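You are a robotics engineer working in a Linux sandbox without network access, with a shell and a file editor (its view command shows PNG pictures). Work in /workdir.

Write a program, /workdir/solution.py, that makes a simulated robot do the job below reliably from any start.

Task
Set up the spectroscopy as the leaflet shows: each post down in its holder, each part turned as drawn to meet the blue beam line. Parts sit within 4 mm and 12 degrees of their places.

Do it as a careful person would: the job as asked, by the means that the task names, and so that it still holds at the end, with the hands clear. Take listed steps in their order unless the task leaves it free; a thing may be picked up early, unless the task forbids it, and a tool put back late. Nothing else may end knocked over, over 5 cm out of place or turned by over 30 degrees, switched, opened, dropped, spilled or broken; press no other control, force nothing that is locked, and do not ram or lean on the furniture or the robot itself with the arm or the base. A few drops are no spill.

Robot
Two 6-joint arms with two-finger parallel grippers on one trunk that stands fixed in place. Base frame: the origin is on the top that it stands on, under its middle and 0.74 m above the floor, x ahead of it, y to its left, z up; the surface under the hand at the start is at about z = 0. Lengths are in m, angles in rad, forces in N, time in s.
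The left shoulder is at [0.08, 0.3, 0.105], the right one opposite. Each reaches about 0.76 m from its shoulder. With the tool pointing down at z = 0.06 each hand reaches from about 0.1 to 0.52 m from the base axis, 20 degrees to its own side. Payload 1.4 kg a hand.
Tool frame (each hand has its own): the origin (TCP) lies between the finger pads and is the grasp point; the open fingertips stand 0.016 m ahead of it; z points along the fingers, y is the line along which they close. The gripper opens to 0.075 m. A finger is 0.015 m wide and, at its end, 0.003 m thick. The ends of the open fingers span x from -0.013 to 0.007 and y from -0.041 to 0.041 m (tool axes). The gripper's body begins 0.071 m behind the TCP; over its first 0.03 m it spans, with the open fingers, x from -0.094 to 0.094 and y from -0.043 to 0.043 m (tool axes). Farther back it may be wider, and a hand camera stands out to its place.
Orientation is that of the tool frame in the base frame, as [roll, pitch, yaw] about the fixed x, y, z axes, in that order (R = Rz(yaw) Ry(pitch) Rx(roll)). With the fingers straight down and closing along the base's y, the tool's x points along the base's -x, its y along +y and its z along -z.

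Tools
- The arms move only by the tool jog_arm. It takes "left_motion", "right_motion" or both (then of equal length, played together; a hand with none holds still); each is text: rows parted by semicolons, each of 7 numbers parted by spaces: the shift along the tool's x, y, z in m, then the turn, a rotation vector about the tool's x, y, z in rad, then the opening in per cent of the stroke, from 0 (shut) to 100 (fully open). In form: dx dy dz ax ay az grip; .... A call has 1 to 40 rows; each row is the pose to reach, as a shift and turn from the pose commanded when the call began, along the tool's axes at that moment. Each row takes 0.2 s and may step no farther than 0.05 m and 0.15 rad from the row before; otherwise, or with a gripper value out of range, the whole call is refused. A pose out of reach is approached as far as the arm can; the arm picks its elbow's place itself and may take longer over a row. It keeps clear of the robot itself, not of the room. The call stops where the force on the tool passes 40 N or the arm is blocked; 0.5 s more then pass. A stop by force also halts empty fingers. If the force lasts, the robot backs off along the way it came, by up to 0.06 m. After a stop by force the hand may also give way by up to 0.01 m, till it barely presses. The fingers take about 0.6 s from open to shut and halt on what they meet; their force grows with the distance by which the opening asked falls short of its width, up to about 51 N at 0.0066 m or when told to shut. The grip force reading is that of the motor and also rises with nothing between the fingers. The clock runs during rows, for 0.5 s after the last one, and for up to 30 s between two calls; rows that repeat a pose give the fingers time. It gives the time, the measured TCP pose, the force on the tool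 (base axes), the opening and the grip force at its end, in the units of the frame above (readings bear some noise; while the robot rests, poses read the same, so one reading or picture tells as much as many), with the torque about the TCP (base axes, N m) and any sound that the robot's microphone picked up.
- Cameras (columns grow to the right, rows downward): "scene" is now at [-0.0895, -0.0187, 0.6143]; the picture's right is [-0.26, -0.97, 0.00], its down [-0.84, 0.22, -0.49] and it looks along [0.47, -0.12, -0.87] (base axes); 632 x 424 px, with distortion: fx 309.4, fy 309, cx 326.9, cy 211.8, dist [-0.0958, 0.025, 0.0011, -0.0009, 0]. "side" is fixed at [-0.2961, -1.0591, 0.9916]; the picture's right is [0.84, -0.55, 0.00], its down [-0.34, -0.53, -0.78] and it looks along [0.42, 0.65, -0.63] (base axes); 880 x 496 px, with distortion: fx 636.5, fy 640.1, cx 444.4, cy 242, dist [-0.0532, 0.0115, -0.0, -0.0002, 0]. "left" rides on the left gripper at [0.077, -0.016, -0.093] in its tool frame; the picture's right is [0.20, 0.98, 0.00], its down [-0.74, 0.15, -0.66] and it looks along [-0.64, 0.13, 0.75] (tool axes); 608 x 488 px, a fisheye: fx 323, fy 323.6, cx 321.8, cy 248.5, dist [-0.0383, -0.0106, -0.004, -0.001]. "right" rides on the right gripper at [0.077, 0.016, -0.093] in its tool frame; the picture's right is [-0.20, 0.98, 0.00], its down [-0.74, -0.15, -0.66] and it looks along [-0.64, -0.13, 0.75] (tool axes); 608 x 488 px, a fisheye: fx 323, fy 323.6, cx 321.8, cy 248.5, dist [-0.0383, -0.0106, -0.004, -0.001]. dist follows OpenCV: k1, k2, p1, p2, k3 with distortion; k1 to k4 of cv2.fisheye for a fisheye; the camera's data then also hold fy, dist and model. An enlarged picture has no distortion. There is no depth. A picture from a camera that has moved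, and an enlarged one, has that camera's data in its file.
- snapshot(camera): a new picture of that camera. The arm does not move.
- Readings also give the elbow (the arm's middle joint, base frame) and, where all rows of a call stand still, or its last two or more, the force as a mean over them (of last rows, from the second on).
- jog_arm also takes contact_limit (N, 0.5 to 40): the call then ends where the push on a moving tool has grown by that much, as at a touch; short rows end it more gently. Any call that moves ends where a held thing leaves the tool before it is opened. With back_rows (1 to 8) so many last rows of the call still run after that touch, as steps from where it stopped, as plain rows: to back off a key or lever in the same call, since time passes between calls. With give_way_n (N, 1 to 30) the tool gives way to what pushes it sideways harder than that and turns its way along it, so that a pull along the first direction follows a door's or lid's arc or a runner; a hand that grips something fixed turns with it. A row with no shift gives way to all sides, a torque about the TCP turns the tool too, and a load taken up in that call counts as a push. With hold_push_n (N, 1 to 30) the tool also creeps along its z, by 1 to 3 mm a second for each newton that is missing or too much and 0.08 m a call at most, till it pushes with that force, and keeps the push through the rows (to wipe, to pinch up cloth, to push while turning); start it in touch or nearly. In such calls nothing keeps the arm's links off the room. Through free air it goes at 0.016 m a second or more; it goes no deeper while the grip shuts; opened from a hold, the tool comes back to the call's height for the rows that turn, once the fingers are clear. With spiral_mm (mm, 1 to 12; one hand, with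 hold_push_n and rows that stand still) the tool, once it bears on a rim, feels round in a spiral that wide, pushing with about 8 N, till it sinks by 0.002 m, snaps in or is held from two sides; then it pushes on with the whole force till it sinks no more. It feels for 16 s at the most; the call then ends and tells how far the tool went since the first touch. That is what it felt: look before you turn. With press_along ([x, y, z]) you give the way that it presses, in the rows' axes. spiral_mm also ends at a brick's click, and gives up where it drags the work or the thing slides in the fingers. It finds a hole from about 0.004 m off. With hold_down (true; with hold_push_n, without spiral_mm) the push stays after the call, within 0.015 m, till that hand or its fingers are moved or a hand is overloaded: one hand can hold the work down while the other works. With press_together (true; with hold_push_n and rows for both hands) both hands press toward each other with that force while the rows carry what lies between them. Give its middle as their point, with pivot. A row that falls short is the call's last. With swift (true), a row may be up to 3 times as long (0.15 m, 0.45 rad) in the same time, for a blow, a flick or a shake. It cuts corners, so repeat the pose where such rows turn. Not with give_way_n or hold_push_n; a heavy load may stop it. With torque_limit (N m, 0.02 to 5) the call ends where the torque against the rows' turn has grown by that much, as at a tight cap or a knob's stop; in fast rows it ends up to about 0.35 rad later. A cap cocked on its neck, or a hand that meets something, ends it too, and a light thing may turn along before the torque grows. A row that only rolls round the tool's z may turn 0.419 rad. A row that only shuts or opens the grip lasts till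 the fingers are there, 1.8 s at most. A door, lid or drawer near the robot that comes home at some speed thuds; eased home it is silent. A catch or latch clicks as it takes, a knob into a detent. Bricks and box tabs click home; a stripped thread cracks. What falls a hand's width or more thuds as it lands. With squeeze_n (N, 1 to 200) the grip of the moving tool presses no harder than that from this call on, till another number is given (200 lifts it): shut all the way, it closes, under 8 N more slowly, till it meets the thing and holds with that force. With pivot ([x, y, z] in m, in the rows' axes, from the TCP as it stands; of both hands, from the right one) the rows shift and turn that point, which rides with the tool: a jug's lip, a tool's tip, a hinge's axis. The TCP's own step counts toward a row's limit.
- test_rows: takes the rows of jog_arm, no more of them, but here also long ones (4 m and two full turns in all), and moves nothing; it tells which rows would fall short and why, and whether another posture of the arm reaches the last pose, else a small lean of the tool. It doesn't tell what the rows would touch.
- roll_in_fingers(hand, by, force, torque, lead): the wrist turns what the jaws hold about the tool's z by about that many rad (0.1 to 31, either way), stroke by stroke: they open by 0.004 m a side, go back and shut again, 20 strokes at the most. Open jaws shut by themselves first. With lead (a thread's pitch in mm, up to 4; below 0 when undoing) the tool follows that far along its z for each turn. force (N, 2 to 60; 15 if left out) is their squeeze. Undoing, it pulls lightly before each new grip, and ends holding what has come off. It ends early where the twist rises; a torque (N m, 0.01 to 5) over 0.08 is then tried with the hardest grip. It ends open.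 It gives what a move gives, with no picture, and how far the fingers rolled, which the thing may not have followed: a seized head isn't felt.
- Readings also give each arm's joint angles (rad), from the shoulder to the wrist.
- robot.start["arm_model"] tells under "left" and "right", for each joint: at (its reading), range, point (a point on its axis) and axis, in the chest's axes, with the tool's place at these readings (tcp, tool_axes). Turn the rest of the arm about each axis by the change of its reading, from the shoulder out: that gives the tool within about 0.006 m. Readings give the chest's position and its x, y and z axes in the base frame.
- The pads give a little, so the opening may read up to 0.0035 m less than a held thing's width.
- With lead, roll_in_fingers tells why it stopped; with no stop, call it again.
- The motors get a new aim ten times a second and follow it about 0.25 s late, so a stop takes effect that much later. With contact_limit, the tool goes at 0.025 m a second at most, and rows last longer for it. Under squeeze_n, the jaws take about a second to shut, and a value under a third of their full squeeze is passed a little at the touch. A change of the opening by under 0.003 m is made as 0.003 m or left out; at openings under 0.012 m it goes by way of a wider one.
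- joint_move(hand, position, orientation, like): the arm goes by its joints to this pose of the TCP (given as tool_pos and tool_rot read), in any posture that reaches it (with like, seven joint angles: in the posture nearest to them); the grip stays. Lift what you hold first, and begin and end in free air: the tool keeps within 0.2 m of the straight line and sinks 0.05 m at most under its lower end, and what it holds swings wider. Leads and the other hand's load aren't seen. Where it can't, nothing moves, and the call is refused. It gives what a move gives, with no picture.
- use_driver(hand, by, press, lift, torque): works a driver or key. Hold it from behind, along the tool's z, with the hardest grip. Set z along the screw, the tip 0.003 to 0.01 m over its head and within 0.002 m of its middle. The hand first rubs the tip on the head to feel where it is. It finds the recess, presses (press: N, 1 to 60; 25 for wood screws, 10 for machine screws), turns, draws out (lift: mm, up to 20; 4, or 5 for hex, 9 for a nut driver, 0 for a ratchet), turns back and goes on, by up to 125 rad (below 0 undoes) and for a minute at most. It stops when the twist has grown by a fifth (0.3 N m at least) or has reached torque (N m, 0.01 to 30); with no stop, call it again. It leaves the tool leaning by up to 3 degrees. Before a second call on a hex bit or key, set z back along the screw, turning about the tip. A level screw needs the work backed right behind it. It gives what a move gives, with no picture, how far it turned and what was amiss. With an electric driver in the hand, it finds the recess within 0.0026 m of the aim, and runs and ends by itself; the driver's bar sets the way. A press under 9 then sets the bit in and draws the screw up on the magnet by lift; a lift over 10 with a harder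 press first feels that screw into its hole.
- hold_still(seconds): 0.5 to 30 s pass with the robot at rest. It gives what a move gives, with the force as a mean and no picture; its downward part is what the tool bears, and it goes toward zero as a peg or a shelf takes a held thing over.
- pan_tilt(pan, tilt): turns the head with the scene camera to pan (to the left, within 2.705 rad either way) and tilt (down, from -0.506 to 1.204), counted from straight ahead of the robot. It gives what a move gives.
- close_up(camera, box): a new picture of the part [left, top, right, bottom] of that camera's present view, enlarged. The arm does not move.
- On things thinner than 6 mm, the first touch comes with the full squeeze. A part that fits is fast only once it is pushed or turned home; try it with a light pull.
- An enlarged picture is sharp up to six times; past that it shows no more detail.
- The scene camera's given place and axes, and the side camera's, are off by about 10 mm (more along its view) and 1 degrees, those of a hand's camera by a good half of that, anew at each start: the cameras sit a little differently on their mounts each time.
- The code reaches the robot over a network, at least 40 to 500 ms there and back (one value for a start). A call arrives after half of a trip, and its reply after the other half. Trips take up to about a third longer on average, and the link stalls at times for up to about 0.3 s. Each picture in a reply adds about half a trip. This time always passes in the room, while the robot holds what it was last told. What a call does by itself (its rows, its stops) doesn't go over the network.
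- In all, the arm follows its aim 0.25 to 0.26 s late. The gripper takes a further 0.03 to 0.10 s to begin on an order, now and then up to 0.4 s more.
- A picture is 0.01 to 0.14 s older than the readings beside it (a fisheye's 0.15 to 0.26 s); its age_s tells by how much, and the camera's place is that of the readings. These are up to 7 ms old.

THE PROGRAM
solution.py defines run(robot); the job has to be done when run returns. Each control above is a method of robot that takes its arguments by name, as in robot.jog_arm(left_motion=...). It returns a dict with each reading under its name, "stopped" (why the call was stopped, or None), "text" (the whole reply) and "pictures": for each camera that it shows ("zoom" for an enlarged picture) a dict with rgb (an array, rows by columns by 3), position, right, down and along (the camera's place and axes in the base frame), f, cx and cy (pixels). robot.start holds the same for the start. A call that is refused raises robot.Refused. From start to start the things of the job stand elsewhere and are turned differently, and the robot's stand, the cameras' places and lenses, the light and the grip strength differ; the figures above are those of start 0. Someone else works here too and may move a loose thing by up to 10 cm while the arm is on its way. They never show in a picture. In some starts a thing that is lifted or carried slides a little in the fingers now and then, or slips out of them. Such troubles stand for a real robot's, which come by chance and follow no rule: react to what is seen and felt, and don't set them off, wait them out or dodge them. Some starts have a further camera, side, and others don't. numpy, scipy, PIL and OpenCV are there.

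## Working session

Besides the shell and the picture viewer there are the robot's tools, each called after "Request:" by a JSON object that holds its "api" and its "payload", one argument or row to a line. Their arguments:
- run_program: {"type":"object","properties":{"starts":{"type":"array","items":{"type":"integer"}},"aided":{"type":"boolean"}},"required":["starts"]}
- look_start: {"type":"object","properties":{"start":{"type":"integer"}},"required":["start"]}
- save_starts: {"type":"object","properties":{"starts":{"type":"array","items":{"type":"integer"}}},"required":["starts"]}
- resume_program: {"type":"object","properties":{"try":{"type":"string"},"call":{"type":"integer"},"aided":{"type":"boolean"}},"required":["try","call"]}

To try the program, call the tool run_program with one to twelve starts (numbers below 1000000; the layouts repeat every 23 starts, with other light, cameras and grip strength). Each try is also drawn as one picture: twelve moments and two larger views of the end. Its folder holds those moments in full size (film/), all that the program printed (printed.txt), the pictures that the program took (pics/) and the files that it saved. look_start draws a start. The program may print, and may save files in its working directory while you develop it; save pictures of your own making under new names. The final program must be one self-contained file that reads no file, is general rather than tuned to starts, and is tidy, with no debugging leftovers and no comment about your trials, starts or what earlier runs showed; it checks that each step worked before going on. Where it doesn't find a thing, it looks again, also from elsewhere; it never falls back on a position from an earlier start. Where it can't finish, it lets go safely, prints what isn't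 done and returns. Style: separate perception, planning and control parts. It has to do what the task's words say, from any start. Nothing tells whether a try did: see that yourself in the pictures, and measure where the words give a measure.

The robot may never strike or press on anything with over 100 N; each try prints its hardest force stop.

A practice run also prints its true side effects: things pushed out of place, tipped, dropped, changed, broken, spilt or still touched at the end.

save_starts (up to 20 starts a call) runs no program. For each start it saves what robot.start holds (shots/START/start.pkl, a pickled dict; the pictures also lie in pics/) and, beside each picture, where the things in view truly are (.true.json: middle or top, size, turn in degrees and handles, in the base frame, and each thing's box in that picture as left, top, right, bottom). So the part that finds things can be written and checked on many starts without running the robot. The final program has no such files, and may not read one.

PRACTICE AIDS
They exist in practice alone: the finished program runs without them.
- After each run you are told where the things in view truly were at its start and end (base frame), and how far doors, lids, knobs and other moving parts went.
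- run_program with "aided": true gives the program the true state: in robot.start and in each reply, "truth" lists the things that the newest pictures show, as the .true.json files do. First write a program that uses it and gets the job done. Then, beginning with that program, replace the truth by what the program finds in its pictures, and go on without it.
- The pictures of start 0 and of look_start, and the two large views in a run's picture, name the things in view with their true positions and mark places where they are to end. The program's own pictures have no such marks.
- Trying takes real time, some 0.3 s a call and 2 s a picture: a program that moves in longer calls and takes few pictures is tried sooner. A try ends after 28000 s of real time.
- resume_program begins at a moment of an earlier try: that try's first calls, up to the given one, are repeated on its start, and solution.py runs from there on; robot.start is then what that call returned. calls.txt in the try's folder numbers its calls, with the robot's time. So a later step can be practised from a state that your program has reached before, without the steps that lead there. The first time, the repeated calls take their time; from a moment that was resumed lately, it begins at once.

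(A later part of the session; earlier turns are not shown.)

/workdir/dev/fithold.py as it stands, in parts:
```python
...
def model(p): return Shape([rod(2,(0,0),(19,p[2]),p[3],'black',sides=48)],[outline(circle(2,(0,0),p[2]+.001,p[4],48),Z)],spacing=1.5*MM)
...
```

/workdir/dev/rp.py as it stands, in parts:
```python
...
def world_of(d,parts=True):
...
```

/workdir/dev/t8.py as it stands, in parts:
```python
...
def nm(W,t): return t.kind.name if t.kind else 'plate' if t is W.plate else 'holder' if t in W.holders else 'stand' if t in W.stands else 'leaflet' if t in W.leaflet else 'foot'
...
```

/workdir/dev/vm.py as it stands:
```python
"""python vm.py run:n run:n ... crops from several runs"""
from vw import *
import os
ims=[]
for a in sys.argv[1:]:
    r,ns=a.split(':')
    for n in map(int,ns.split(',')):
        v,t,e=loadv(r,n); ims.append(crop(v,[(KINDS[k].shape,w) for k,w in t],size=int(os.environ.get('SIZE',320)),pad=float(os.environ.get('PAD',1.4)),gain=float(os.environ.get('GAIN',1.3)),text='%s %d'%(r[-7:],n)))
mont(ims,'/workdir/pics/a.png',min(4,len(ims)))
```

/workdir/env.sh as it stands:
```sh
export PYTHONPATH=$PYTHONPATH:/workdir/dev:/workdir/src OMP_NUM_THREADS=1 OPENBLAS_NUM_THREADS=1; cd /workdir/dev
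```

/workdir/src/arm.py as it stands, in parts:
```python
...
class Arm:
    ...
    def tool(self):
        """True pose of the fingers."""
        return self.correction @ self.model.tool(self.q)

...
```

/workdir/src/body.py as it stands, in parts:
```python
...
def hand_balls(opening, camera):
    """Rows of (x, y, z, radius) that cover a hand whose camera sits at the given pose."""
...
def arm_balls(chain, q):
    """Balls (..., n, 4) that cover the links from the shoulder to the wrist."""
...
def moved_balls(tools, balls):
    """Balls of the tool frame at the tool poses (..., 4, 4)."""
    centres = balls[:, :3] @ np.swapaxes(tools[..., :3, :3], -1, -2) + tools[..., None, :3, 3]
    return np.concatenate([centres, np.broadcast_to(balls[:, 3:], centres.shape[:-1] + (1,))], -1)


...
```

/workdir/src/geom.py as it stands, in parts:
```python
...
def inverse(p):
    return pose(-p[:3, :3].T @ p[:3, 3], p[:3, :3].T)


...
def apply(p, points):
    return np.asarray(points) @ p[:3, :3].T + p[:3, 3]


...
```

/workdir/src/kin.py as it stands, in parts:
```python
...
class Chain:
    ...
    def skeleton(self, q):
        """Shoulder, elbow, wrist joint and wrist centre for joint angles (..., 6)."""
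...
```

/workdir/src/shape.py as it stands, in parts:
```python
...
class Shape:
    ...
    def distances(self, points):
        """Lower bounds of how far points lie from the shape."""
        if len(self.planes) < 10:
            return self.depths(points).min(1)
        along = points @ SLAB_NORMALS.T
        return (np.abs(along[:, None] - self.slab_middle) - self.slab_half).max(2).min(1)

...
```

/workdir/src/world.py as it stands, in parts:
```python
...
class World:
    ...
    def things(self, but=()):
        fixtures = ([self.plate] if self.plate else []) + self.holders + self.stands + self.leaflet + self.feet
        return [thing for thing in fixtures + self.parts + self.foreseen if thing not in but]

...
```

```bash
cd /workdir/runs; grep -A14 -m1 "\] world" 024_start87/log.txt | cut -c1-150; sed -n 278,290p 024_start87/log.txt | cut -c1-200; echo ...; sed -n 310,365p 024_start87/log.txt | cut -c1-200; echo ...; sed -n 585,640p 024_start87/log.txt | cut -c1-200
```

```text
[ 259  249] world 3 1 []
[ 259  249]      cube table [207.1 176.9  35. ] [-0.  0.  1.] 28
[ 259  249]      detector [442.4  51.1  52.5] [0. 0. 1.] 150
[ 259  249]      collimator [150.7 572.5  46. ] [0. 0. 1.] -100
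[ 259  249]      jacket [ 139.5 -229.6   16. ] [-0.  0.  1.] 147
[ 259  249]      iris [291.5  58.5  50.5] [0. 0. 1.] 132
[ 259  249]      waveplate [453.  450.7  48. ] [0. 0. 1.] 130
[ 259  249]      cell [278.9 -40.   20.2] [-0. -0.  1.] 81
[ 259  249]      cradle [588.6 543.5  35.5] [-0. -0.  1.] 3
[ 259  249]      mirror [439.7 674.4  21.9] [ 1. -0.  0.] -100
[ 259  249]      cube [ 101.8 -107.5   10.3] [0. 0. 1.] 42
[ 259  249]      mirror [ 355.6 -143.9   22.2] [ 1.  0. -0.] -131
[ 259  249]      mirror [118.9  31.3  22. ] [1. 0. 0.] -75
[ 261  249] PLAN end mirror 9.4 L w50/66/66 lean 45/45 goal
[ 266  260]    mv l 30 d 224.8 err [-0.5  1.  -1. ] [0.3 0.2 0.1] F [ 0.   4.1 -2.4] w 67.1   
[ 470  504]   dots [ 0.  -0.2  0.2] [ 0.  -0.  -0.2]
[ 470  504]   update cube table 0.63 sight 0.80 [ 0.2 -0.1 -0.5] [ 0.1  0.  -0.5] at [443.9 212.   60.2] v026_cubetable
[ 471  504] PLAN back mirror 16.4 R w40/56/56 lean 0/0 table, L w50/66/66 lean 45/45 H3, L~ w44/60/60 lean 15/15 goal
[ 474  511]    mv l 19 d 357.0 err [-4.4  0.1  1.5] [-0.1 -0.3  0.1] F [-0.4 -2.   2.5] w 44.5   
[ 477  518]    mv r 29 d 558.8 err [ 1.6 -0.  -1. ] [-0.1 -0.3  0.4] F [0.3 0.7 0.3] w 56.9   
[ 478  518]   registered [0.7 0.6 0.2] 1
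[ 478  518]   update mirror 0.49 sight 1.00 [0. 0. 0.] [ 0.   0.1 -0. ] at [118.9  31.3  22. ] v027_mirror
[ 480  521]    mv r 10 d 18.2 err [ 0.6 -0.2 -1. ] [-0.2 -0.  -0.1] F [0.4 1.7 0. ] w 56.9   
[ 482  521]   update mirror 0.42 sight 1.00 [ -1.2 -60.2   5.8] [-84.3  30.3  -9.7] at [117.6 -28.9  27.8] v028_mirror
[ 482  521] PRINT the mirror lies differently than planned for
[ 483  521] PLAN back mirror 17.2 R w44/60/60 lean 14/15 table, R w44/60/60 lean 45/45 H4, L w44/60/60 lean 15/15 goal
[ 488  531]    mv r 27 d 86.2 err [-0.5 -1.3  0. ] [ 0.1  0.3 -0.2] F [-0.4  0.2 -0.8] w 60.1   
[ 489  531]   registered [0.7 0.8 1. ] 3
...
[ 528  571]    mv r 7 d 3.0 err [-1.1 -1.1  2.9] [-0.2  0.2  0. ] F [-1.  -1.3 -0.7] w 43.7   
[ 528  571]  down to -5.5 [-1.1 -1.1 -2.7] [-0.2  0.2  0. ] F [-1.  -1.3 -0.7]
[ 529  572]    mv r 1 d 3.3 err [-1.1 -1.1  0.8] [-0.3  0.3  0. ] F [ 0.5  0.  -2. ] w 43.7   
[ 530  573]    mv r 2 d 0.0 err [-1.8 -1.1  1.3] [-0.4  0.4  0.1] F [ 0.6  0.7 -1.6] w 55.6   
[ 532  576]    mv r 14 d 39.2 err [ 0.6 -1.3  2.4] [-0.4 -0.1  0.1] F [0.3 1.2 0. ] w 55.6   
[ 533  576]   registered [1.8 1.5 0.4] 2
[ 533  576]   update mirror 0.46 sight 0.99 [-0.8 -1.6 -0.9] [-0.3  0.7  0.2] at [ 259.2 -191.6   26.4] v033_mirror
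[ 533  576] PRINT the cell is not where it was
[ 535  582]    mv r 18 d 405.5 err [-3.5 -2.3 -0. ] [0.2 0.  0. ] F [ 0.7  2.2 -2.1] w 55.6   
[ 551  582]   cand cell 0 0.46 0.37 w1.0 [279.3 -40.   19.9]
[ 556  604]    mv r 26 d 325.5 err [3.1 1.7 0.2] [-0.1 -0.1 -0. ] F [-0.9  0.1  1. ] w 55.6   
[ 560  612]    mv r 30 d 41.8 err [ 0.3 -1.6 -2.5] [-0.2  0.1 -0.2] F [-1.7  0.1 -2.3] w 55.6   
[ 562  615]    mv r 12 d 28.9 err [ 0.2  0.3 -1.4] [-0.2 -0.1  0.1] F [-0.2 -0.6 -0.5] w 55.6   
[ 563  615]   cand cell 0 0.43 0.38 w2.6 [277.7 -41.1  19.8]
[ 563  615] world 3 1 []
[ 563  615]      cube table [443.9 212.   60.2] [-0.  0.  1.] -1
[ 563  615]      detector [442.2  50.9  52.3] [ 0. -0.  1.] 149
[ 563  615]      collimator [150.7 572.5  46. ] [0. 0. 1.] -100
[ 563  615]      jacket [ 139.5 -229.6   16. ] [-0.  0.  1.] 147
[ 563  615]      iris [292.7  58.2  49.3] [0. 0. 1.] 131
[ 563  615]      waveplate [452.6 450.9  47.8] [ 0. -0.  1.] 130
[ 563  615]      cradle [444.2 296.2  61.1] [0. 0. 1.] 90
[ 563  615]      mirror [439.7 674.4  21.9] [ 1. -0.  0.] -100
[ 563  615]      cube [ 101.  -108.9   12.1] [-0.  0.  1.] 42
[ 563  615]      mirror [444.2 384.8  74.6] [-0. -0.  1.] 180
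[ 563  615]      mirror [ 259.2 -191.6   26.4] [ 0. -1.  0.] -180
[ 563  615]      cell [279.3 -40.1  20.2] [-0.  0.  1.] 80
[ 564  615] PLAN back mirror 12.4 R w44/60/60 lean 44/45 H4, L w44/60/60 lean 15/15 goal
[ 568  623]    mv r 23 d 170.1 err [-1.8 -0.2 -0.6] [0.1 0.4 0.2] F [ 0.2 -0.3 -0.4] w 59.5   
[ 569  623]   registered [ 2.4  1.8 -0.5] 3
[ 569  623]   update mirror 0.49 sight 1.00 [ 0.   2.  -1.7] [ 0.1 -0.1 -0.1] at [ 259.2 -189.6   24.7] v034_mirror
[ 571  627]    mv r 13 d 40.8 err [ 7.5 -2.4 17.1] [-1.5 -3.9 -0.2] F [-2.3  1.4  6.2] w 59.5   
[ 573  629]    mv r 11 d 18.8 err [ 7.5 -2.3 20.2] [-1.6 -4.3 -0.1] F [-0.9  1.4  1.7] w 59.5  !! stopped in row 6 (right hand): the arm was blocked (forearm on something outside); the commanded pose 
[ 574  632]    mv r 11 d 21.6 err [ 8.2 -3.8 15.5] [-1.9 -4.2  0.1] F [-3.4  3.3  8. ] w 59.5   
[ 575  634]    mv r 11 d 17.9 err [ 7.7 -3.4 18.7] [-2.  -4.4  0.1] F [-0.1 -0.8  3.8] w 59.5  !! stopped in row 5 (right hand): the arm was blocked (forearm on something outside); the commanded pose 
[ 576  634]   registered [ 0.2 -0.  -0.4] 2
[ 576  634]   update mirror 0.54 sight 0.99 [ 0.1  0.  -0.4] [ 0.   0.1 -0.2] at [ 259.3 -189.6   24.2] v035_mirror
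[ 578  636]    mv r 18 d 55.4 err [ 22.3 -22.9  46.1] [ 0.4 -7.2 -3.5] F [-0.6  2.1  1.5] w 59.5  !! stopped in row 7 (right hand): the arm was blocked (hand on something outside); the commanded pose 
[ 578  636] PRINT the hand was stopped on its way to the mirror
[ 579  636] PLAN back mirror 13.6 R w44/60/60 lean 29/60 H4, L w8/24/24 lean 45/45 goal
[ 584  646]    mv r 30 d 74.3 err [-0.2 -0.  -2.7] [-0.3  0.5 -0. ] F [ 1.8 -1.  -0.3] w 59.5   
[ 586  649]    mv r 14 d 42.2 err [-0.6 -0.8 -3.7] [-0.4  0.8  0.1] F [1.8 0.2 0.7] w 59.5   
[ 587  649]   registered [-1.   0.6 -0.4] 3
[ 587  649]   update mirror 0.53 sight 1.00 [0.  0.5 0. ] [-0.1 -0.2  0.2] at [ 259.3 -189.1   24.2] v036_mirror
[ 589  654]    mv r 13 d 36.0 err [-1.1 -0.1 -0.6] [-0.   0.2  0.1] F [-0.3 -0.1  0. ] w 59.5   
[ 590  654]   registered [ 0.   0.6 -0.4] 2
[ 590  654]   update mirror 0.46 sight 1.00 [-0.  -0.2 -0. ] [-0.2  0.   0.1] at [ 259.3 -189.3   24.2] v037_mirror
[ 592  658]    mv r 16 d 36.7 err [ 0.1  0.3 -0.4] [0. 0. 0.] F [-0.1  1.  -0.1] w 59.5   
[ 594  660]    mv r 2 d 0.0 err [-0.1 -0.   0.1] [ 0.   0.  -0.1] F [0.2 0.  0.1] w 43.4   
[ 594  661]    mv r 1 d 0.0 err [-0.1 -0.1  0.1] [ 0.   0.  -0.1] F [ 1.1 -0.9  0.2] w 43.4   
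[ 594  661]  closed mirror width 43.4 of 44.0 [ 0.   0.2 -0.3] [ 0.1  0.  -0.1]
[ 598  664]    mv r 13 d 30.2 err [-0.6 -1.2 -1. ] [-0.4  0.3 -0.2] F [-0.2  0.8 -0.5] w 43.4   
[ 599  664]   inhand 0.35 0.35 [ 0.2  0.3 -0.4] [ 0.1  0.5 -0.2] v038_held
[ 607  673]    mv r 30 d 349.2 err [-4.   0.8 -4.1] [-0.1  0.6  0.6] F [ 0.3 -1.  -1.7] w 43.4   
[ 608  674]    mv r 2 d 0.0 err [-2.8 -0.5 -4.3] [-0.5  0.7  0.5] F [ 0.4 -1.1 -2.2] w 43.4   
[ 609  674]   dots [ 0.7  0.3 -0.5] [ 0.1 -0.   0. ]
...
[ 973 1046]   dots [-0.8 -1.   0.3] [-0.1  0.1 -0.1]
[ 973 1046]   inhand 0.30 0.33 SLID [ 7.1  0.  -7.1] [0.  0.2 0.3] v076_held
[ 973 1046]   update cube table 0.57 sight 0.38 [-0.5  0.1  0. ] [-0.1 -0.2 -1. ] at [443.  212.5  60.7] v077_cubetable
[ 977 1050]    mv l 10 d 12.5 err [-1.7 -5.  10.1] [-1.6 -0.3 -0. ] F [-1.2  0.6  4.1] w 19.5   
[ 981 1053]    mv l 10 d 11.4 err [-1.6 -4.7  9.6] [-1.8 -0.1  0.1] F [0.4 0.8 8.1] w 19.5   
[ 984 1055]    mv l 10 d 10.8 err [-1.5 -3.7  8.9] [-1.8 -0.3  0.2] F [ 0.7 -1.1 10.7] w 19.5   
[ 988 1058]    mv l 10 d 20.4 err [-0.7 -4.3 18.8] [-2.7 -0.8  0.1] F [-0.6  1.7 18.3] w 19.5   
[ 988 1058]  down to -3.1 [-1.9 -2.9 16. ] [-2.7 -0.8 -0. ] F [-0.6  1.7 18.3]
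[ 992 1061]    mv l 10 d 12.2 err [-2.9 -1.2  8.2] [-1.5  0.   0.2] F [-1.8 -0.1 13.2] w 19.5   
[ 993 1061]   dots [-0.1 -0.5  1.6] [-0.6 -0.1  0.1]
[ 993 1061]   inhand 0.30 0.30 [ 0.9 -0.  -1.1] [-0.2  0.5  0.2] v078_held
[ 993 1061]   update cube table 0.49 sight 0.37 [ 0.1 -0.5 -0.1] [0.3 0.1 0. ] at [443.2 211.9  60.6] v079_cubetable
[ 998 1064]    mv l 10 d 11.6 err [-2.5 -1.6 10.4] [-1.4 -0.1 -0. ] F [-2.9  0.3 15.2] w 19.8   
[1002 1067]    mv l 10 d 10.8 err [-0.6 -0.7  7.9] [-0.8 -0.2 -0.1] F [-5.3  1.3 17.4] w 19.8   
[1006 1070]    mv l 9 d 7.9 err [-0.6 -0.6  7.7] [-0.7 -0.5 -0. ] F [-3.6  0.6 22.3] w 19.8   
[1011 1073]    mv l 10 d 18.8 err [-2.2 -0.5 14.2] [-1.2 -0.3  0.2] F [-3.2  1.  28.4] w 19.5   
[1011 1073]  down to -3.1 [-0.5 -3.4 11.2] [-1.2 -0.3  0.1] F [-3.2  1.  28.4]
[1015 1075]    mv l 10 d 13.2 err [ 2.8 -4.3  7.3] [-1.2 -0.9  0.2] F [-2.2 -0.8 25.3] w 19.5   
[1016 1075]   dots [-0.1 -2.1  1.2] [-0.2 -0.1 -0.1]
[1016 1075]   inhand 0.29 0.29 [ 0.2  0.  -0.3] [0.2 0.1 0. ] v080_held
[1016 1075]   update cube table 0.50 sight 0.37 [0.5 0.6 0.1] [-0.4  0.2  0.5] at [443.7 212.6  60.7] v081_cubetable
[1021 1079]    mv l 10 d 11.4 err [ 2.  -6.   8.3] [-1.9 -1.3 -0.1] F [-3.2 -0.6 25.1] w 19.5   
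[1025 1082]    mv l 10 d 10.4 err [ 2.1 -5.5  5.4] [-1.8 -0.3  0.2] F [-3.5 -2.2 25.9] w 19.5   
[1029 1084]    mv l 10 d 8.0 err [ 1.3 -5.5  4.2] [-1.8 -0.1  0.1] F [-2.2 -3.4 28.6] w 19.5   
[1033 1087]    mv l 10 d 16.4 err [ 0.4 -4.8 14. ] [-1.8 -1.   0.1] F [-4.  -3.9 31.4] w 19.5   
[1033 1087]  down to -3.1 [-1.6 -1.6 11.3] [-1.8 -1.  -0. ] F [-4.  -3.9 31.4]
[1037 1090]    mv l 10 d 12.0 err [-1.9 -2.2  4.1] [-1.1  0.   0. ] F [-4.2 -2.9 27.7] w 19.5   
[1038 1090]   dots [ 1.  -1.2  4.7] [-0.3 -0.8 -0.1]
[1038 1090]   inhand 0.29 0.29 [ 0. -0.  0.] [0.1 0.1 0. ] v082_held
[1038 1090]   update cube table 0.53 sight 0.37 [0.1 0.4 0. ] [-0.1  0.  -0.3] at [443.8 212.9  60.7] v083_cubetable
[1043 1094]    mv l 9 d 9.5 err [-1.5 -3.2  7.8] [-1.1 -0.2  0. ] F [-3.  -4.7 31.4] w 19.5   
[1046 1096]    mv l 9 d 8.6 err [-1.4 -2.8  7.6] [-1.2 -0.  -0.3] F [-4.5 -5.3 32.5] w 19.5   
[1050 1099]    mv l 9 d 8.3 err [-1.2 -2.7  7.4] [-1.3 -0.1 -0.3] F [-4.6 -5.6 34.5] w 19.5   
[1052 1100]    mv l 10 d 18.8 err [ -7.4 -12.8  30.7] [-5.3  0.2 -0.4] F [-1.1 -0.3  0.5] w 19.5  !! stopped in row 5 (left hand): the force on the tool passed its limit at 43 N (the readings are from
[1053 1101]    mv l 2 d 0.0 err [ 0.4  2.2 -1.5] [ 1.  -0.1 -0.1] F [-1.  -0.1  1.9] w 19.5   
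[1054 1102]    mv l 1 d 0.0 err [ 0.4  2.2 -1.5] [ 1.  -0.1 -0.1] F [-1.5 -1.   2.2] w 19.5   
[1054 1102]  down to -3.1 [ -6.5 -10.3  26.3] [-4.2  0.1 -0.8] F [-1.5 -1.   2.2]
[1059 1105]    mv l 11 d 23.1 err [-4.7 -7.9 17.3] [-3.4 -0.1 -0.1] F [ 0.  -1.4  8.7] w 19.5   
[1060 1105]   dots [-0.9  2.1 -6.1] [0.5 1.  0.1]
[1060 1105]   inhand 0.23 0.30 SLID [-5.6 -0.9  4.9] [-0.6  2.9 -0.4] v084_held
[1060 1105]   update cube table 0.49 sight 0.45 [-0.2 -0.5 -0.1] [ 0.4 -0.  -0.9] at [443.6 212.4  60.7] v085_cubetable
[1065 1109]    mv l 12 d 7.1 err [-3.8 -2.6  5.4] [-0.   0.2 -0.6] F [-1.6 -2.  11.3] w 19.5   
[1069 1112]    mv l 9 d 7.0 err [-3.1 -2.1  5.2] [-0.4  0.1 -0.3] F [-2.9 -1.5 13.9] w 19.5   
[1073 1115]    mv l 9 d 6.3 err [-2.2 -1.6  4.9] [-0.8  0.2 -0.1] F [-1.1 -1.  16.1] w 19.5   
[1077 1117]    mv l 10 d 16.2 err [-0.9 -0.9 14.1] [-1.9 -0.5  0.3] F [-6.1 -0.7 18. ] w 19.8   
[1077 1117]  down to -3.1 [-1.8 -2.4 11.1] [-1.8 -0.5  0.2] F [-6.1 -0.7 18. ]
[1081 1120]    mv l 10 d 11.6 err [-1.5 -3.1  3.1] [-1.6  0.3  0.2] F [-4.6 -1.1 13.2] w 19.8   
[1082 1120]   dots [-0.9 -0.9  0.4] [-0.1  0.  -0.1]
[1083 1120]   inhand 0.26 0.26 [-1.   0.1 -0.5] [-0.2  0.2  0.4] v086_held
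[1083 1120]   update cube table 0.55 sight 0.46 [ 0.2 -0.3 -0.1] [ 0.1 -0.1  1.9] at [443.8 212.1  60.6] v087_cubetable
[1088 1124]    mv l 10 d 5.4 err [-1.8 -2.1  3.6] [-0.4  0.  -0.6] F [-2.5 -2.1 17.1] w 19.8   
[1092 1126]    mv l 8 d 4.6 err [-1.2 -1.2  2.8] [-0.3  0.2 -0.1] F [-5.6 -1.4 17.1] w 19.8   
[1095 1129]    mv l 8 d 3.3 err [-0.9 -0.8  2.6] [-0.3 -0.1  0.1] F [-4.4 -1.  18.6] w 19.8   
[1100 1131]    mv l 9 d 13.8 err [-0.6 -0.3 13.7] [-1.3 -0.5 -0.2] F [-6.4 -1.9 23.1] w 19.8   
[1100 1131]  down to -3.1 [ 0.1  1.3 10.6] [-1.3 -0.5 -0.2] F [-6.4 -1.9 23.1]
[1104 1134]    mv l 10 d 11.4 err [1.7 1.4 2.7] [-0.2 -0.5  0.2] F [-4.9 -0.6 19.3] w 19.8   
```

```bash
. /workdir/env.sh; python vm.py 024_start83:17,18,19,20 024_start87:74,75,76,78; cp /workdir/pics/a.png /workdir/pics/b.png; sed -n 560,586p ../runs/024_start87/log.txt | cut -c1-160;  sed -n 640,700p ../runs/024_start87/log.txt | grep -v " mv " | cut -c1-160
```

```text
[ 929 1007]    mv l 12 d 30.0 err [-0.2  0.3 -1.3] [ 0.2  0.1 -0. ] F [ 0.3 -0.9 -0.8] w 19.5   
[ 930 1007]   inhand 0.50 0.50 [ 0.8  0.6 -0.8] [0.3 0.3 0. ] v069_held
[ 936 1014]    mv l 27 d 469.2 err [ 0.2 -1.1 -2.2] [-0.1 -0.1 -0.3] F [2.8 0.9 1.3] w 19.5   
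[ 937 1014]   dots [ 0.1  0.3 -0.2] [ 0.1 -0.1 -0.1]
[ 938 1014]   inhand 0.50 0.53 SLID [ 2.2 -0.3 -1.5] [ 0.2  6.  -0.8] v070_held
[ 938 1014]   update cube table 0.19 sight 0.17 [-0.2  0.2  0.5] [ 0.1 -0.   0.6] at [443.7 212.2  60.7] v071_cubetable
[ 941 1018]    mv l 12 d 22.5 err [0.6 0.5 0.8] [-0.3  0.1  0.2] F [1.2 0.  0.4] w 19.5   
[ 942 1018]   dots [-0.  -0.9  0.2] [0.1 0.  0. ]
[ 942 1018]   inhand 0.44 0.49 SLID [ 1.4 -0.1 -0.7] [ 0.3  3.8 -0.7] v072_held
[ 942 1018]   update cube table 0.28 sight 0.27 [-0.4  0.2  0.5] [-0.1 -0.1 -0.5] at [443.5 212.2  60.7] v073_cubetable
[ 945 1022]    mv l 11 d 3.1 err [-0.9  0.4 -0.3] [-0.1  0.2 -0.1] F [-0.9  0.1 -1.2] w 19.5   
[ 947 1024]    mv l 8 d 1.1 err [-0.   0.1  1. ] [-0.1 -0.2 -0.1] F [ 1.3 -0.5  0.6] w 19.5   
[ 949 1027]    mv l 8 d 1.0 err [-0.  -1.3  0.2] [ 0.1  0.  -0.1] F [-0.8  0.  -0.2] w 19.5   
[ 952 1030]    mv l 9 d 11.3 err [ 0.  -0.6  7.9] [-0.5 -0.7  0.1] F [-0.2  0.8  2.1] w 19.5   
[ 952 1030]  down to -3.1 [ 0.2 -0.7  4.9] [-0.5 -0.7  0.1] F [-0.2  0.8  2.1]
[ 955 1032]    mv l 10 d 11.2 err [-0.2  0.7 -0.4] [-0.1  0.1  0.2] F [-4.4 -0.3 -2.2] w 19.5   
[ 956 1032]   dots [ 0.7  0.5 -0. ] [ 0.  -0.2  0. ]
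[ 957 1032]   inhand 0.38 0.44 SLID [ 1.9 -0.2 -1.5] [ 0.3  3.4 -0.8] v074_held
[ 957 1032]   update cube table 0.41 sight 0.30 [ 0.   0.2 -0. ] [0.  0.  1.8] at [443.5 212.4  60.7] v075_cubetable
[ 960 1036]    mv l 10 d 2.2 err [ 1.5 -1.   1.8] [-0.6 -0.3  0.2] F [ 1.3 -0.3  0.8] w 19.5   
[ 962 1038]    mv l 8 d 2.5 err [ 1.2 -1.6  1.4] [-0.3 -0.4 -0.1] F [1.3 0.1 0.8] w 19.5   
[ 965 1041]    mv l 8 d 2.4 err [ 0.9 -0.   1.8] [-0.1 -0.2  0.2] F [ 1.6 -0.7  2. ] w 19.5   
[ 968 1044]    mv l 10 d 12.9 err [ 0.9 -1.3 11.5] [-0.6 -1.8 -0.1] F [0.4 0.8 4.9] w 19.5   
[ 968 1044]  down to -3.1 [ 2.3 -3.   8.8] [-0.6 -1.8 -0.1] F [0.4 0.8 4.9]
[ 972 1046]    mv l 10 d 11.7 err [-1.7 -0.4  1.7] [ 0.2 -0.3 -0.3] F [ 0.6 -0.3  1.4] w 19.5   
[ 973 1046]   dots [-0.8 -1.   0.3] [-0.1  0.1 -0.1]
[ 973 1046]   inhand 0.30 0.33 SLID [ 7.1  0.  -7.1] [0.  0.2 0.3] v076_held
[1105 1134]   dots [ 0.1 -0.1  0. ] [-0.1  0.   0.1]
[1106 1134]   inhand 0.32 0.32 [-0.7  0.2 -0. ] [-0.  -0.2  0. ] v088_held
[1106 1134]   update cube table 0.61 sight 0.48 [0.1 0.6 0.1] [-0.3  0.1 -2.1] at [443.9 212.7  60.7] v089_cubetable
[1122 1145]  down to -3.1 [-0.   1.7  8.2] [-1.1 -0.7  0.4] F [-6.2  0.6 26.7]
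[1128 1148]   dots [-0.   0.2  0.5] [ 0.1 -0.1  0. ]
[1128 1148]   inhand 0.30 0.30 [ 0.   0.  -0.1] [ 0. -0. -0.] v090_held
[1128 1148]   update cube table 0.60 sight 0.47 [ 0.3 -0.4 -0.1] [ 0.1  0.1 -2.8] at [444.2 212.3  60.6] v091_cubetable
[1144 1160]  down to -3.1 [-0.1 -1.4  6.5] [-0.2  0.2 -0.1] F [-7.6  3.1 30.6]
[1147 1162]  down to -2.5 [-0.  -1.4  6.7] [-0.3  0.2 -0.1] F [-8.   3.2 30.6]
[1156 1168]   dots [-0.4  0.6 -1. ] [ 0.1  0.3 -0. ]
[1156 1168]   update cube 0.42 sight 0.92 [ 0.6 -1.1  5.4] [ 4.2  1.  -1.8] at [444.8 211.3 106.2] v092_cube
[1161 1172]   dots [-0.2 -1.1 -0.1] [ 0.1  0.1 -0.2]
[1164 1176]   dots [-0.2 -1.2 -0.6] [-0.2  0.1 -0.1]
[1171 1189]   dots [-0.1 -0.   0.1] [-0.1 -0.  -0. ]
[1173 1189]   review cube 0.25 w2.6 [-0.8  1.5 -4.9] [  6.5  12.9 161.3]
[1173 1189] PLAN cube 6.4 L w20/36/36 lean 19/14 goal
[1178 1199]   dots [ 0.2 -0.5 -0.2] [ 0.1 -0.  -0.1]
[1178 1199]   update cube 0.32 sight 0.75 [ 0.2 -0.1  0.8] [ 0.1 -0.1 -0.2] at [444.3 212.7 102.2] v093_cube
[1181 1202]   dots [ 0.1 -0.  -0.1] [ 0.   0.1 -0. ]
[1181 1202]   update cube 0.33 sight 0.75 [ 0.  0. -0.] [ 0.1 -0.  -0.2] at [444.3 212.7 102.2] v094_cube
[1190 1217]  closed cube width 19.5 of 20.0 [ 0.1  0.5 -2.2] [ 0.1 -0.   0.1]
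[1193 1220]   dots [0.1 0.6 0. ] [ 0.  -0.   0.2]
[1194 1220]   inhand 0.28 0.28 [-0.3  0.  -0.7] [-0.1 -0.2  0.3] v095_held
[1198 1225]   dots [-0.1 -0.   0.2] [-0.  -0.1  0. ]
[1198 1225]   inhand 0.28 0.28 [-0.3  0.1  0.2] [ 0.2 -0.  -0.2] v096_held
[1198 1225]   update cube table 0.66 sight 0.73 [-0.6 -0.3 -0.1] [  0.2  -0.2 -19.8] at [443.6 212.   60.6] v097_cubetable
[1203 1230]   dots [-0.1 -0.  -0.3] [ 0.1  0.1 -0.1]
[1203 1230]   inhand 0.40 0.42 SLID [ 0.  -0.  -0.1] [-0.2 -2.6  0.3] v098_held
[1203 1230]   update cube table 0.64 sight 0.53 [ 0.1 -0.   0. ] [-0.2  0.1 -0.5] at [443.6 212.   60.6] v099_cubetable
[1210 1237]  down to -3.1 [ 1.   0.  -0.1] [-0.1 -0.3 -0.3] F [-1.6 -0.6 -0.5]
```

View /workdir/pics/b.png

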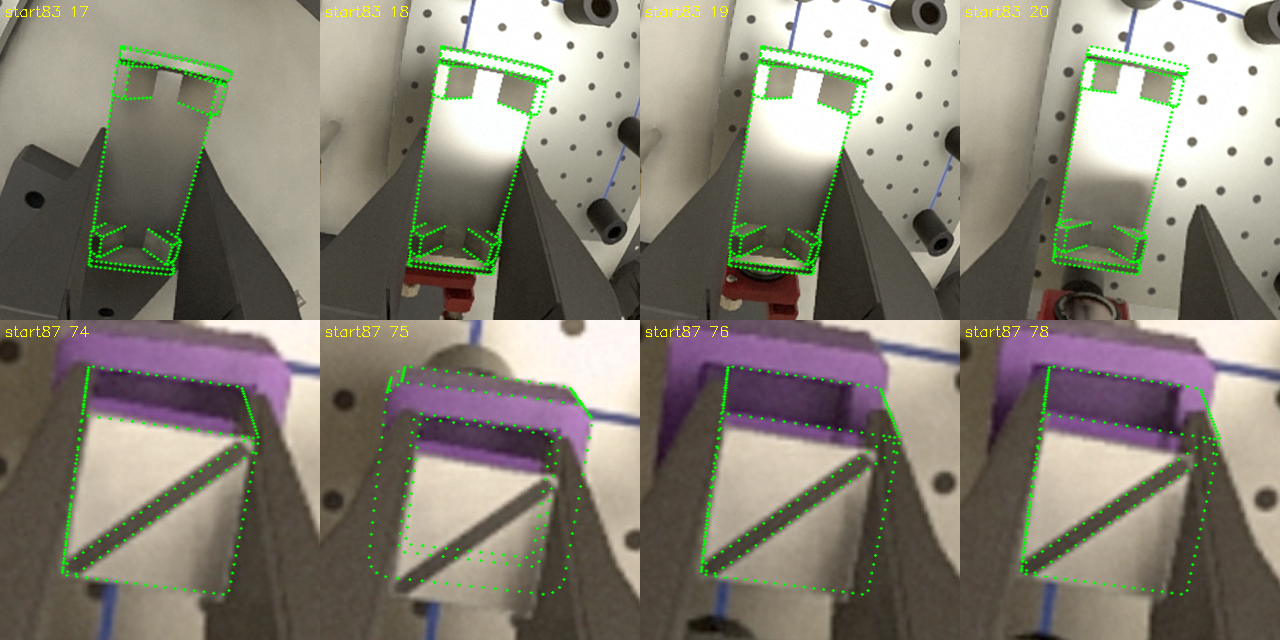

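View /workdir/runs/024_start87/film.png

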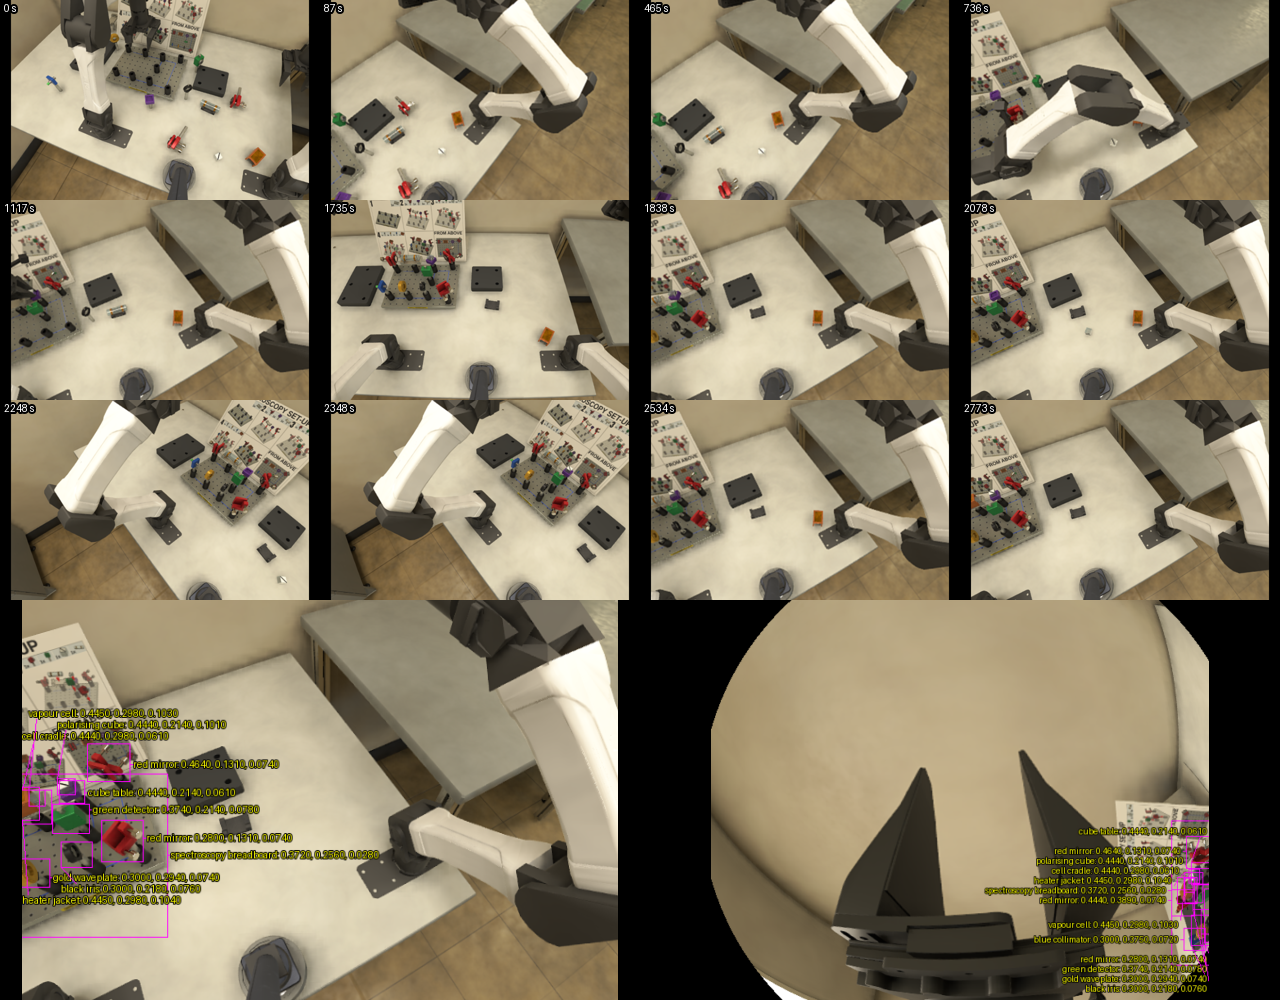

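```bash
. /workdir/env.sh; cat ../src/body.py; cat > x2.py <<'E'
from t8 import *
d='/workdir/runs/024_start87'; arms,W=world_of(d); M=pickle.load(open(d+'/moves.pkl','rb')); a=arms[1]
L=[l for l in open(d+'/log.txt') if ' mv ' in l]
for i,l in enumerate(L):
    if 'blocked' in l or 'blocked' in L[min(i+1,len(L)-1)]:
        side,start,lead,path,leads,q,held,F,w=M[i]; print(l[:110]); print(' q',q,'aim',path[-1]); print(np.round(a.chain.skeleton(q)*1e3).tolist(),'tool',a.model.tool(q)[:3,3]*1e3,a.model.tool(q)[:3,2])
        for nm_,B in(('arm',arm_balls(a.chain,q)),('hand',moved_balls(a.model.tool(q),hand_balls(w,a.model.camera)))):
            print('  ',nm_,'low',(B[:,2]-B[:,3]).min()*1e3,[(nm(W,t),round((t.shape.distances(apply(inverse(t.pose),B[:,:3]))-B[:,3]).min()*1e3)) for t in W.things() if (t.shape.distances(apply(inverse(t.pose),B[:,:3]))-B[:,3]).min()<.05])
E
python x2.py; grep "blocked" ../runs/024_start87/log.txt | cut -c1-700
```

```text
from parts import *
from kin import *
#--
# ======================================================================
# The robot's body: the hand in its tool frame, and balls that cover an arm
# ======================================================================

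STROKE = 75 * MM
PAD = np.array([-2, 0, 7]) * MM
# Sections of a finger in mm: z, the x of its slanted edge, its inner and its outer y.
FINGER_SECTIONS = np.array([(15.5, -5.3, 0, 2.5), (-11.7, -29, 1.1, 7.45), (-50, -63, 2.8, 23.7), (-71, -70, 3, 26)])
FINGER_FRONT = 6.6


def finger_pieces(sign, opening=0.0):
    sections = [[(x, sign * (y + opening / MM / 2), z) for x in (far, FINGER_FRONT) for y in (inner, outer)]
                for z, far, inner, outer in FINGER_SECTIONS]
    return [solid(a + b, "black") for a, b in zip(sections, sections[1:])]


def finger_points():
    points = []
    for z in (15.5, 11, 6, 0, -6, -12, -21, -31, -41, -51, -61, -71):
        far, inner, outer = (np.interp(-z, -FINGER_SECTIONS[:, 0], column) for column in FINGER_SECTIONS.T[1:])
        count = int((FINGER_FRONT - far) / (7 - 0.15 * z)) + 2
        points += [(x, y, z) for x in np.linspace(far, FINGER_FRONT, count) for y in (inner, outer)]
    return np.array(points) * MM


FINGERS = {sign: Shape(finger_pieces(sign), spacing=10 * MM) for sign in SIGNS}
FINGER_POINTS = finger_points()
PALM = Shape([block((-94, 9), (-64, 64), (-101, -62), "black")], spacing=20 * MM)
PALM_BALLS = np.array([(x, y, -86, 17) for x in np.linspace(-80, -7, 5) for y in np.linspace(-31, 31, 4)]
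                      + [(-44, 0, -120, 38), (-44, 0, -160, 40)]) * MM
HAND_CORNERS = np.array([(x, y, -86, 17) for x in (-80, -7) for y in (-31, 31)] + [(82, 0, -100, 23)]) * MM


def hand_balls(opening, camera):
    """Rows of (x, y, z, radius) that cover a hand whose camera sits at the given pose."""
    fingers = np.concatenate([(FINGER_POINTS + Y * opening / 2) * (1, sign, 1) for sign in SIGNS])
    lens = camera[:3, 3] - 8 * MM * camera[:3, 2]
    stalk = [(*(lens + share * (np.array([0, 0, -0.125]) - lens)), 11 * MM) for share in (0.3, 0.55, 0.8)]
    slides = [(x, sign * (opening / 2 + 0.014), -0.076, 0.014) for x in np.linspace(-0.083, -0.005, 5) for sign in SIGNS]
    return np.r_[np.c_[fingers, np.zeros(len(fingers))], slides, PALM_BALLS, stalk, [(*lens, 23 * MM)]]


def hand_blockers(tool, opening):
    """Shapes and poses of the pieces of a hand that its own camera sees."""
    return [(FINGERS[sign], tool @ pose(Y * sign * opening / 2)) for sign in SIGNS] + [(PALM, tool)]


def arm_balls(chain, q):
    """Balls (..., n, 4) that cover the links from the shoulder to the wrist."""
    joints = chain.skeleton(q)
    shoulder, elbow, bend, wrist = (joints[..., k, :] for k in range(4))
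    normal = unit(np.cross(Z, shoulder - chain.base))
    crank = elbow - 0.058 * np.cross(normal, unit(bend - elbow))
    centres = ([shoulder + share * (elbow - shoulder) for share in np.linspace(0.15, 1, 7)]
               + [crank + share * (bend - crank) for share in np.linspace(0.1, 1, 7)]
               + [wrist, wrist - 0.055 * np.cross(normal, unit(wrist - bend))])
    radii = np.array([42, 40, 40, 40, 42, 46, 52, 50, 44, 40, 40, 40, 42, 46, 42, 42]) * MM
    centres = np.stack(centres, -2)
    return np.concatenate([centres, np.broadcast_to(radii[:, None], centres.shape[:-1] + (1,))], -1)


def moved_balls(tools, balls):
    """Balls of the tool frame at the tool poses (..., 4, 4)."""
    centres = balls[:, :3] @ np.swapaxes(tools[..., :3, :3], -1, -2) + tools[..., None, :3, 3]
    return np.concatenate([centres, np.broadcast_to(balls[:, 3:], centres.shape[:-1] + (1,))], -1)


# What stands fixed: the head's pole, and each arm's foot with its plate.
POLE_BALLS = np.array([(0.01 - 0.3 * z, 0, z, 0.048 if z < 0.12 else 0.035) for z in np.arange(0.02, 0.45, 0.035)]
                      + [(-0.13, 0, z, 0.09) for z in (0.5, 0.56, 0.62)])
ARM_FOOT = Shape([block((-38, 38), (-102, 102), (0, 8), "black"), rod(2, (0, 0), (0, 65), 42, "black", sides=8),
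                  rod(2, (0, 0), (65, 145), 58, "black", sides=8)], spacing=20 * MM)
FOOT_HULL = Shape([(np.r_[ARM_FOOT.pieces[0][0], ARM_FOOT.pieces[1][0]], "black"), ARM_FOOT.pieces[2]], spacing=20 * MM)
[ 571  627]    mv r 13 d 40.8 err [ 7.5 -2.4 17.1] [-1.5 -3.9 -0.2] F [-2.3  1.4  6.2] w 59.5   

 q [-0.4   0.06  2.33  1.07  0.83  1.08] aim [-0.4   0.13  2.36  1.05  0.83  1.07]
[[78.0, -308.0, 105.0], [93.0, -314.0, 368.0], [287.0, -396.0, 230.0], [265.0, -387.0, 159.0]] tool [ 265.05 -239.67   72.59] [ 0.04  0.69 -0.73]
   arm low 99.91267885853844 [('foot', -43)]
   hand low 54.23942799569341 []
[ 573  629]    mv r 11 d 18.8 err [ 7.5 -2.3 20.2] [-1.6 -4.3 -0.1] F [-0.9  1.4  1.7] w 59.5  !! stopped in r
 q [-0.4   0.05  2.33  1.08  0.83  1.08] aim [-0.4   0.13  2.36  1.05  0.83  1.07]
[[78.0, -308.0, 105.0], [91.0, -313.0, 369.0], [287.0, -395.0, 233.0], [265.0, -387.0, 163.0]] tool [ 265.1  -239.58   75.67] [ 0.05  0.69 -0.73]
   arm low 102.45268846305628 [('foot', -43)]
   hand low 57.259343548327344 []
[ 574  632]    mv r 11 d 21.6 err [ 8.2 -3.8 15.5] [-1.9 -4.2  0.1] F [-3.4  3.3  8. ] w 59.5   

 q [-0.4   0.07  2.33  1.07  0.84  1.07] aim [-0.4   0.13  2.36  1.05  0.83  1.07]
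[[78.0, -308.0, 105.0], [94.0, -315.0, 368.0], [288.0, -397.0, 229.0], [267.0, -388.0, 159.0]] tool [ 265.78 -241.12   71.  ] [ 0.04  0.68 -0.73]
   arm low 99.44681238463774 [('foot', -43)]
   hand low 53.2185506197352 []
[ 575  634]    mv r 11 d 17.9 err [ 7.7 -3.4 18.7] [-2.  -4.4  0.1] F [-0.1 -0.8  3.8] w 59.5  !! stopped in r
 q [-0.4   0.05  2.33  1.08  0.84  1.07] aim [-0.4   0.13  2.36  1.05  0.83  1.07]
[[78.0, -308.0, 105.0], [91.0, -313.0, 369.0], [287.0, -396.0, 233.0], [266.0, -387.0, 162.0]] tool [ 265.32 -240.73   74.2 ] [ 0.05  0.68 -0.73]
   arm low 102.44718667298835 [('foot', -43)]
   hand low 56.51839446322242 []
[ 578  636]    mv r 18 d 55.4 err [ 22.3 -22.9  46.1] [ 0.4 -7.2 -3.5] F [-0.6  2.1  1.5] w 59.5  !! stopped i
 q [-0.38  0.04  2.37  0.97  0.76  1.16] aim [-0.29  0.16  2.47  0.82  0.79  1.22]
[[79.0, -308.0, 105.0], [88.0, -311.0, 369.0], [282.0, -389.0, 227.0], [267.0, -383.0, 155.0]] tool [ 279.25 -232.89   74.6 ] [ 0.12  0.71 -0.69]
   arm low 100.53720961155602 [('foot', -43)]
   hand low 49.497154418363706 []
[ 573  629]    mv r 11 d 18.8 err [ 7.5 -2.3 20.2] [-1.6 -4.3 -0.1] F [-0.9  1.4  1.7] w 59.5  !! stopped in row 6 (right hand): the arm was blocked (forearm on something outside); the commanded pose is now the measured one | ['stops so far: 1', 'stopped in row 6 (right hand): the arm was blocked (forearm on something outside); the commanded pose is now the measured one'] 
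[ 575  634]    mv r 11 d 17.9 err [ 7.7 -3.4 18.7] [-2.  -4.4  0.1] F [-0.1 -0.8  3.8] w 59.5  !! stopped in row 5 (right hand): the arm was blocked (forearm on something outside); the commanded pose is now the measured one | ['stops so far: 2', 'stopped in row 5 (right hand): the arm was blocked (forearm on something outside); the commanded pose is now the measured one'] 
[ 578  636]    mv r 18 d 55.4 err [ 22.3 -22.9  46.1] [ 0.4 -7.2 -3.5] F [-0.6  2.1  1.5] w 59.5  !! stopped in row 7 (right hand): the arm was blocked (hand on something outside); the commanded pose is now the measured one | ['stops so far: 3', 'stopped in row 7 (right hand): the arm was blocked (hand on something outside); the commanded pose is now the measured one'] 
```

```bash
. /workdir/env.sh; cat > x3.py <<'E'
import cv2,glob,numpy as np,os
ims=[]
for s in range(26):
    f=glob.glob(f'/workdir/shots/{s}/pics/*side.png')
    if f:
        im=cv2.resize(cv2.imread(f[0]),(440,248),interpolation=cv2.INTER_AREA); cv2.putText(im,str(s),(5,20),0,.7,(0,255,255),2); ims.append(im)
print(len(ims))
ims=ims[:15]
while len(ims)%3: ims.append(0*ims[0])
cv2.imwrite('/workdir/pics/a.png',np.vstack([np.hstack(ims[i:i+3]) for i in range(0,len(ims),3)]))
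E
python x3.py
```

```text
26
```

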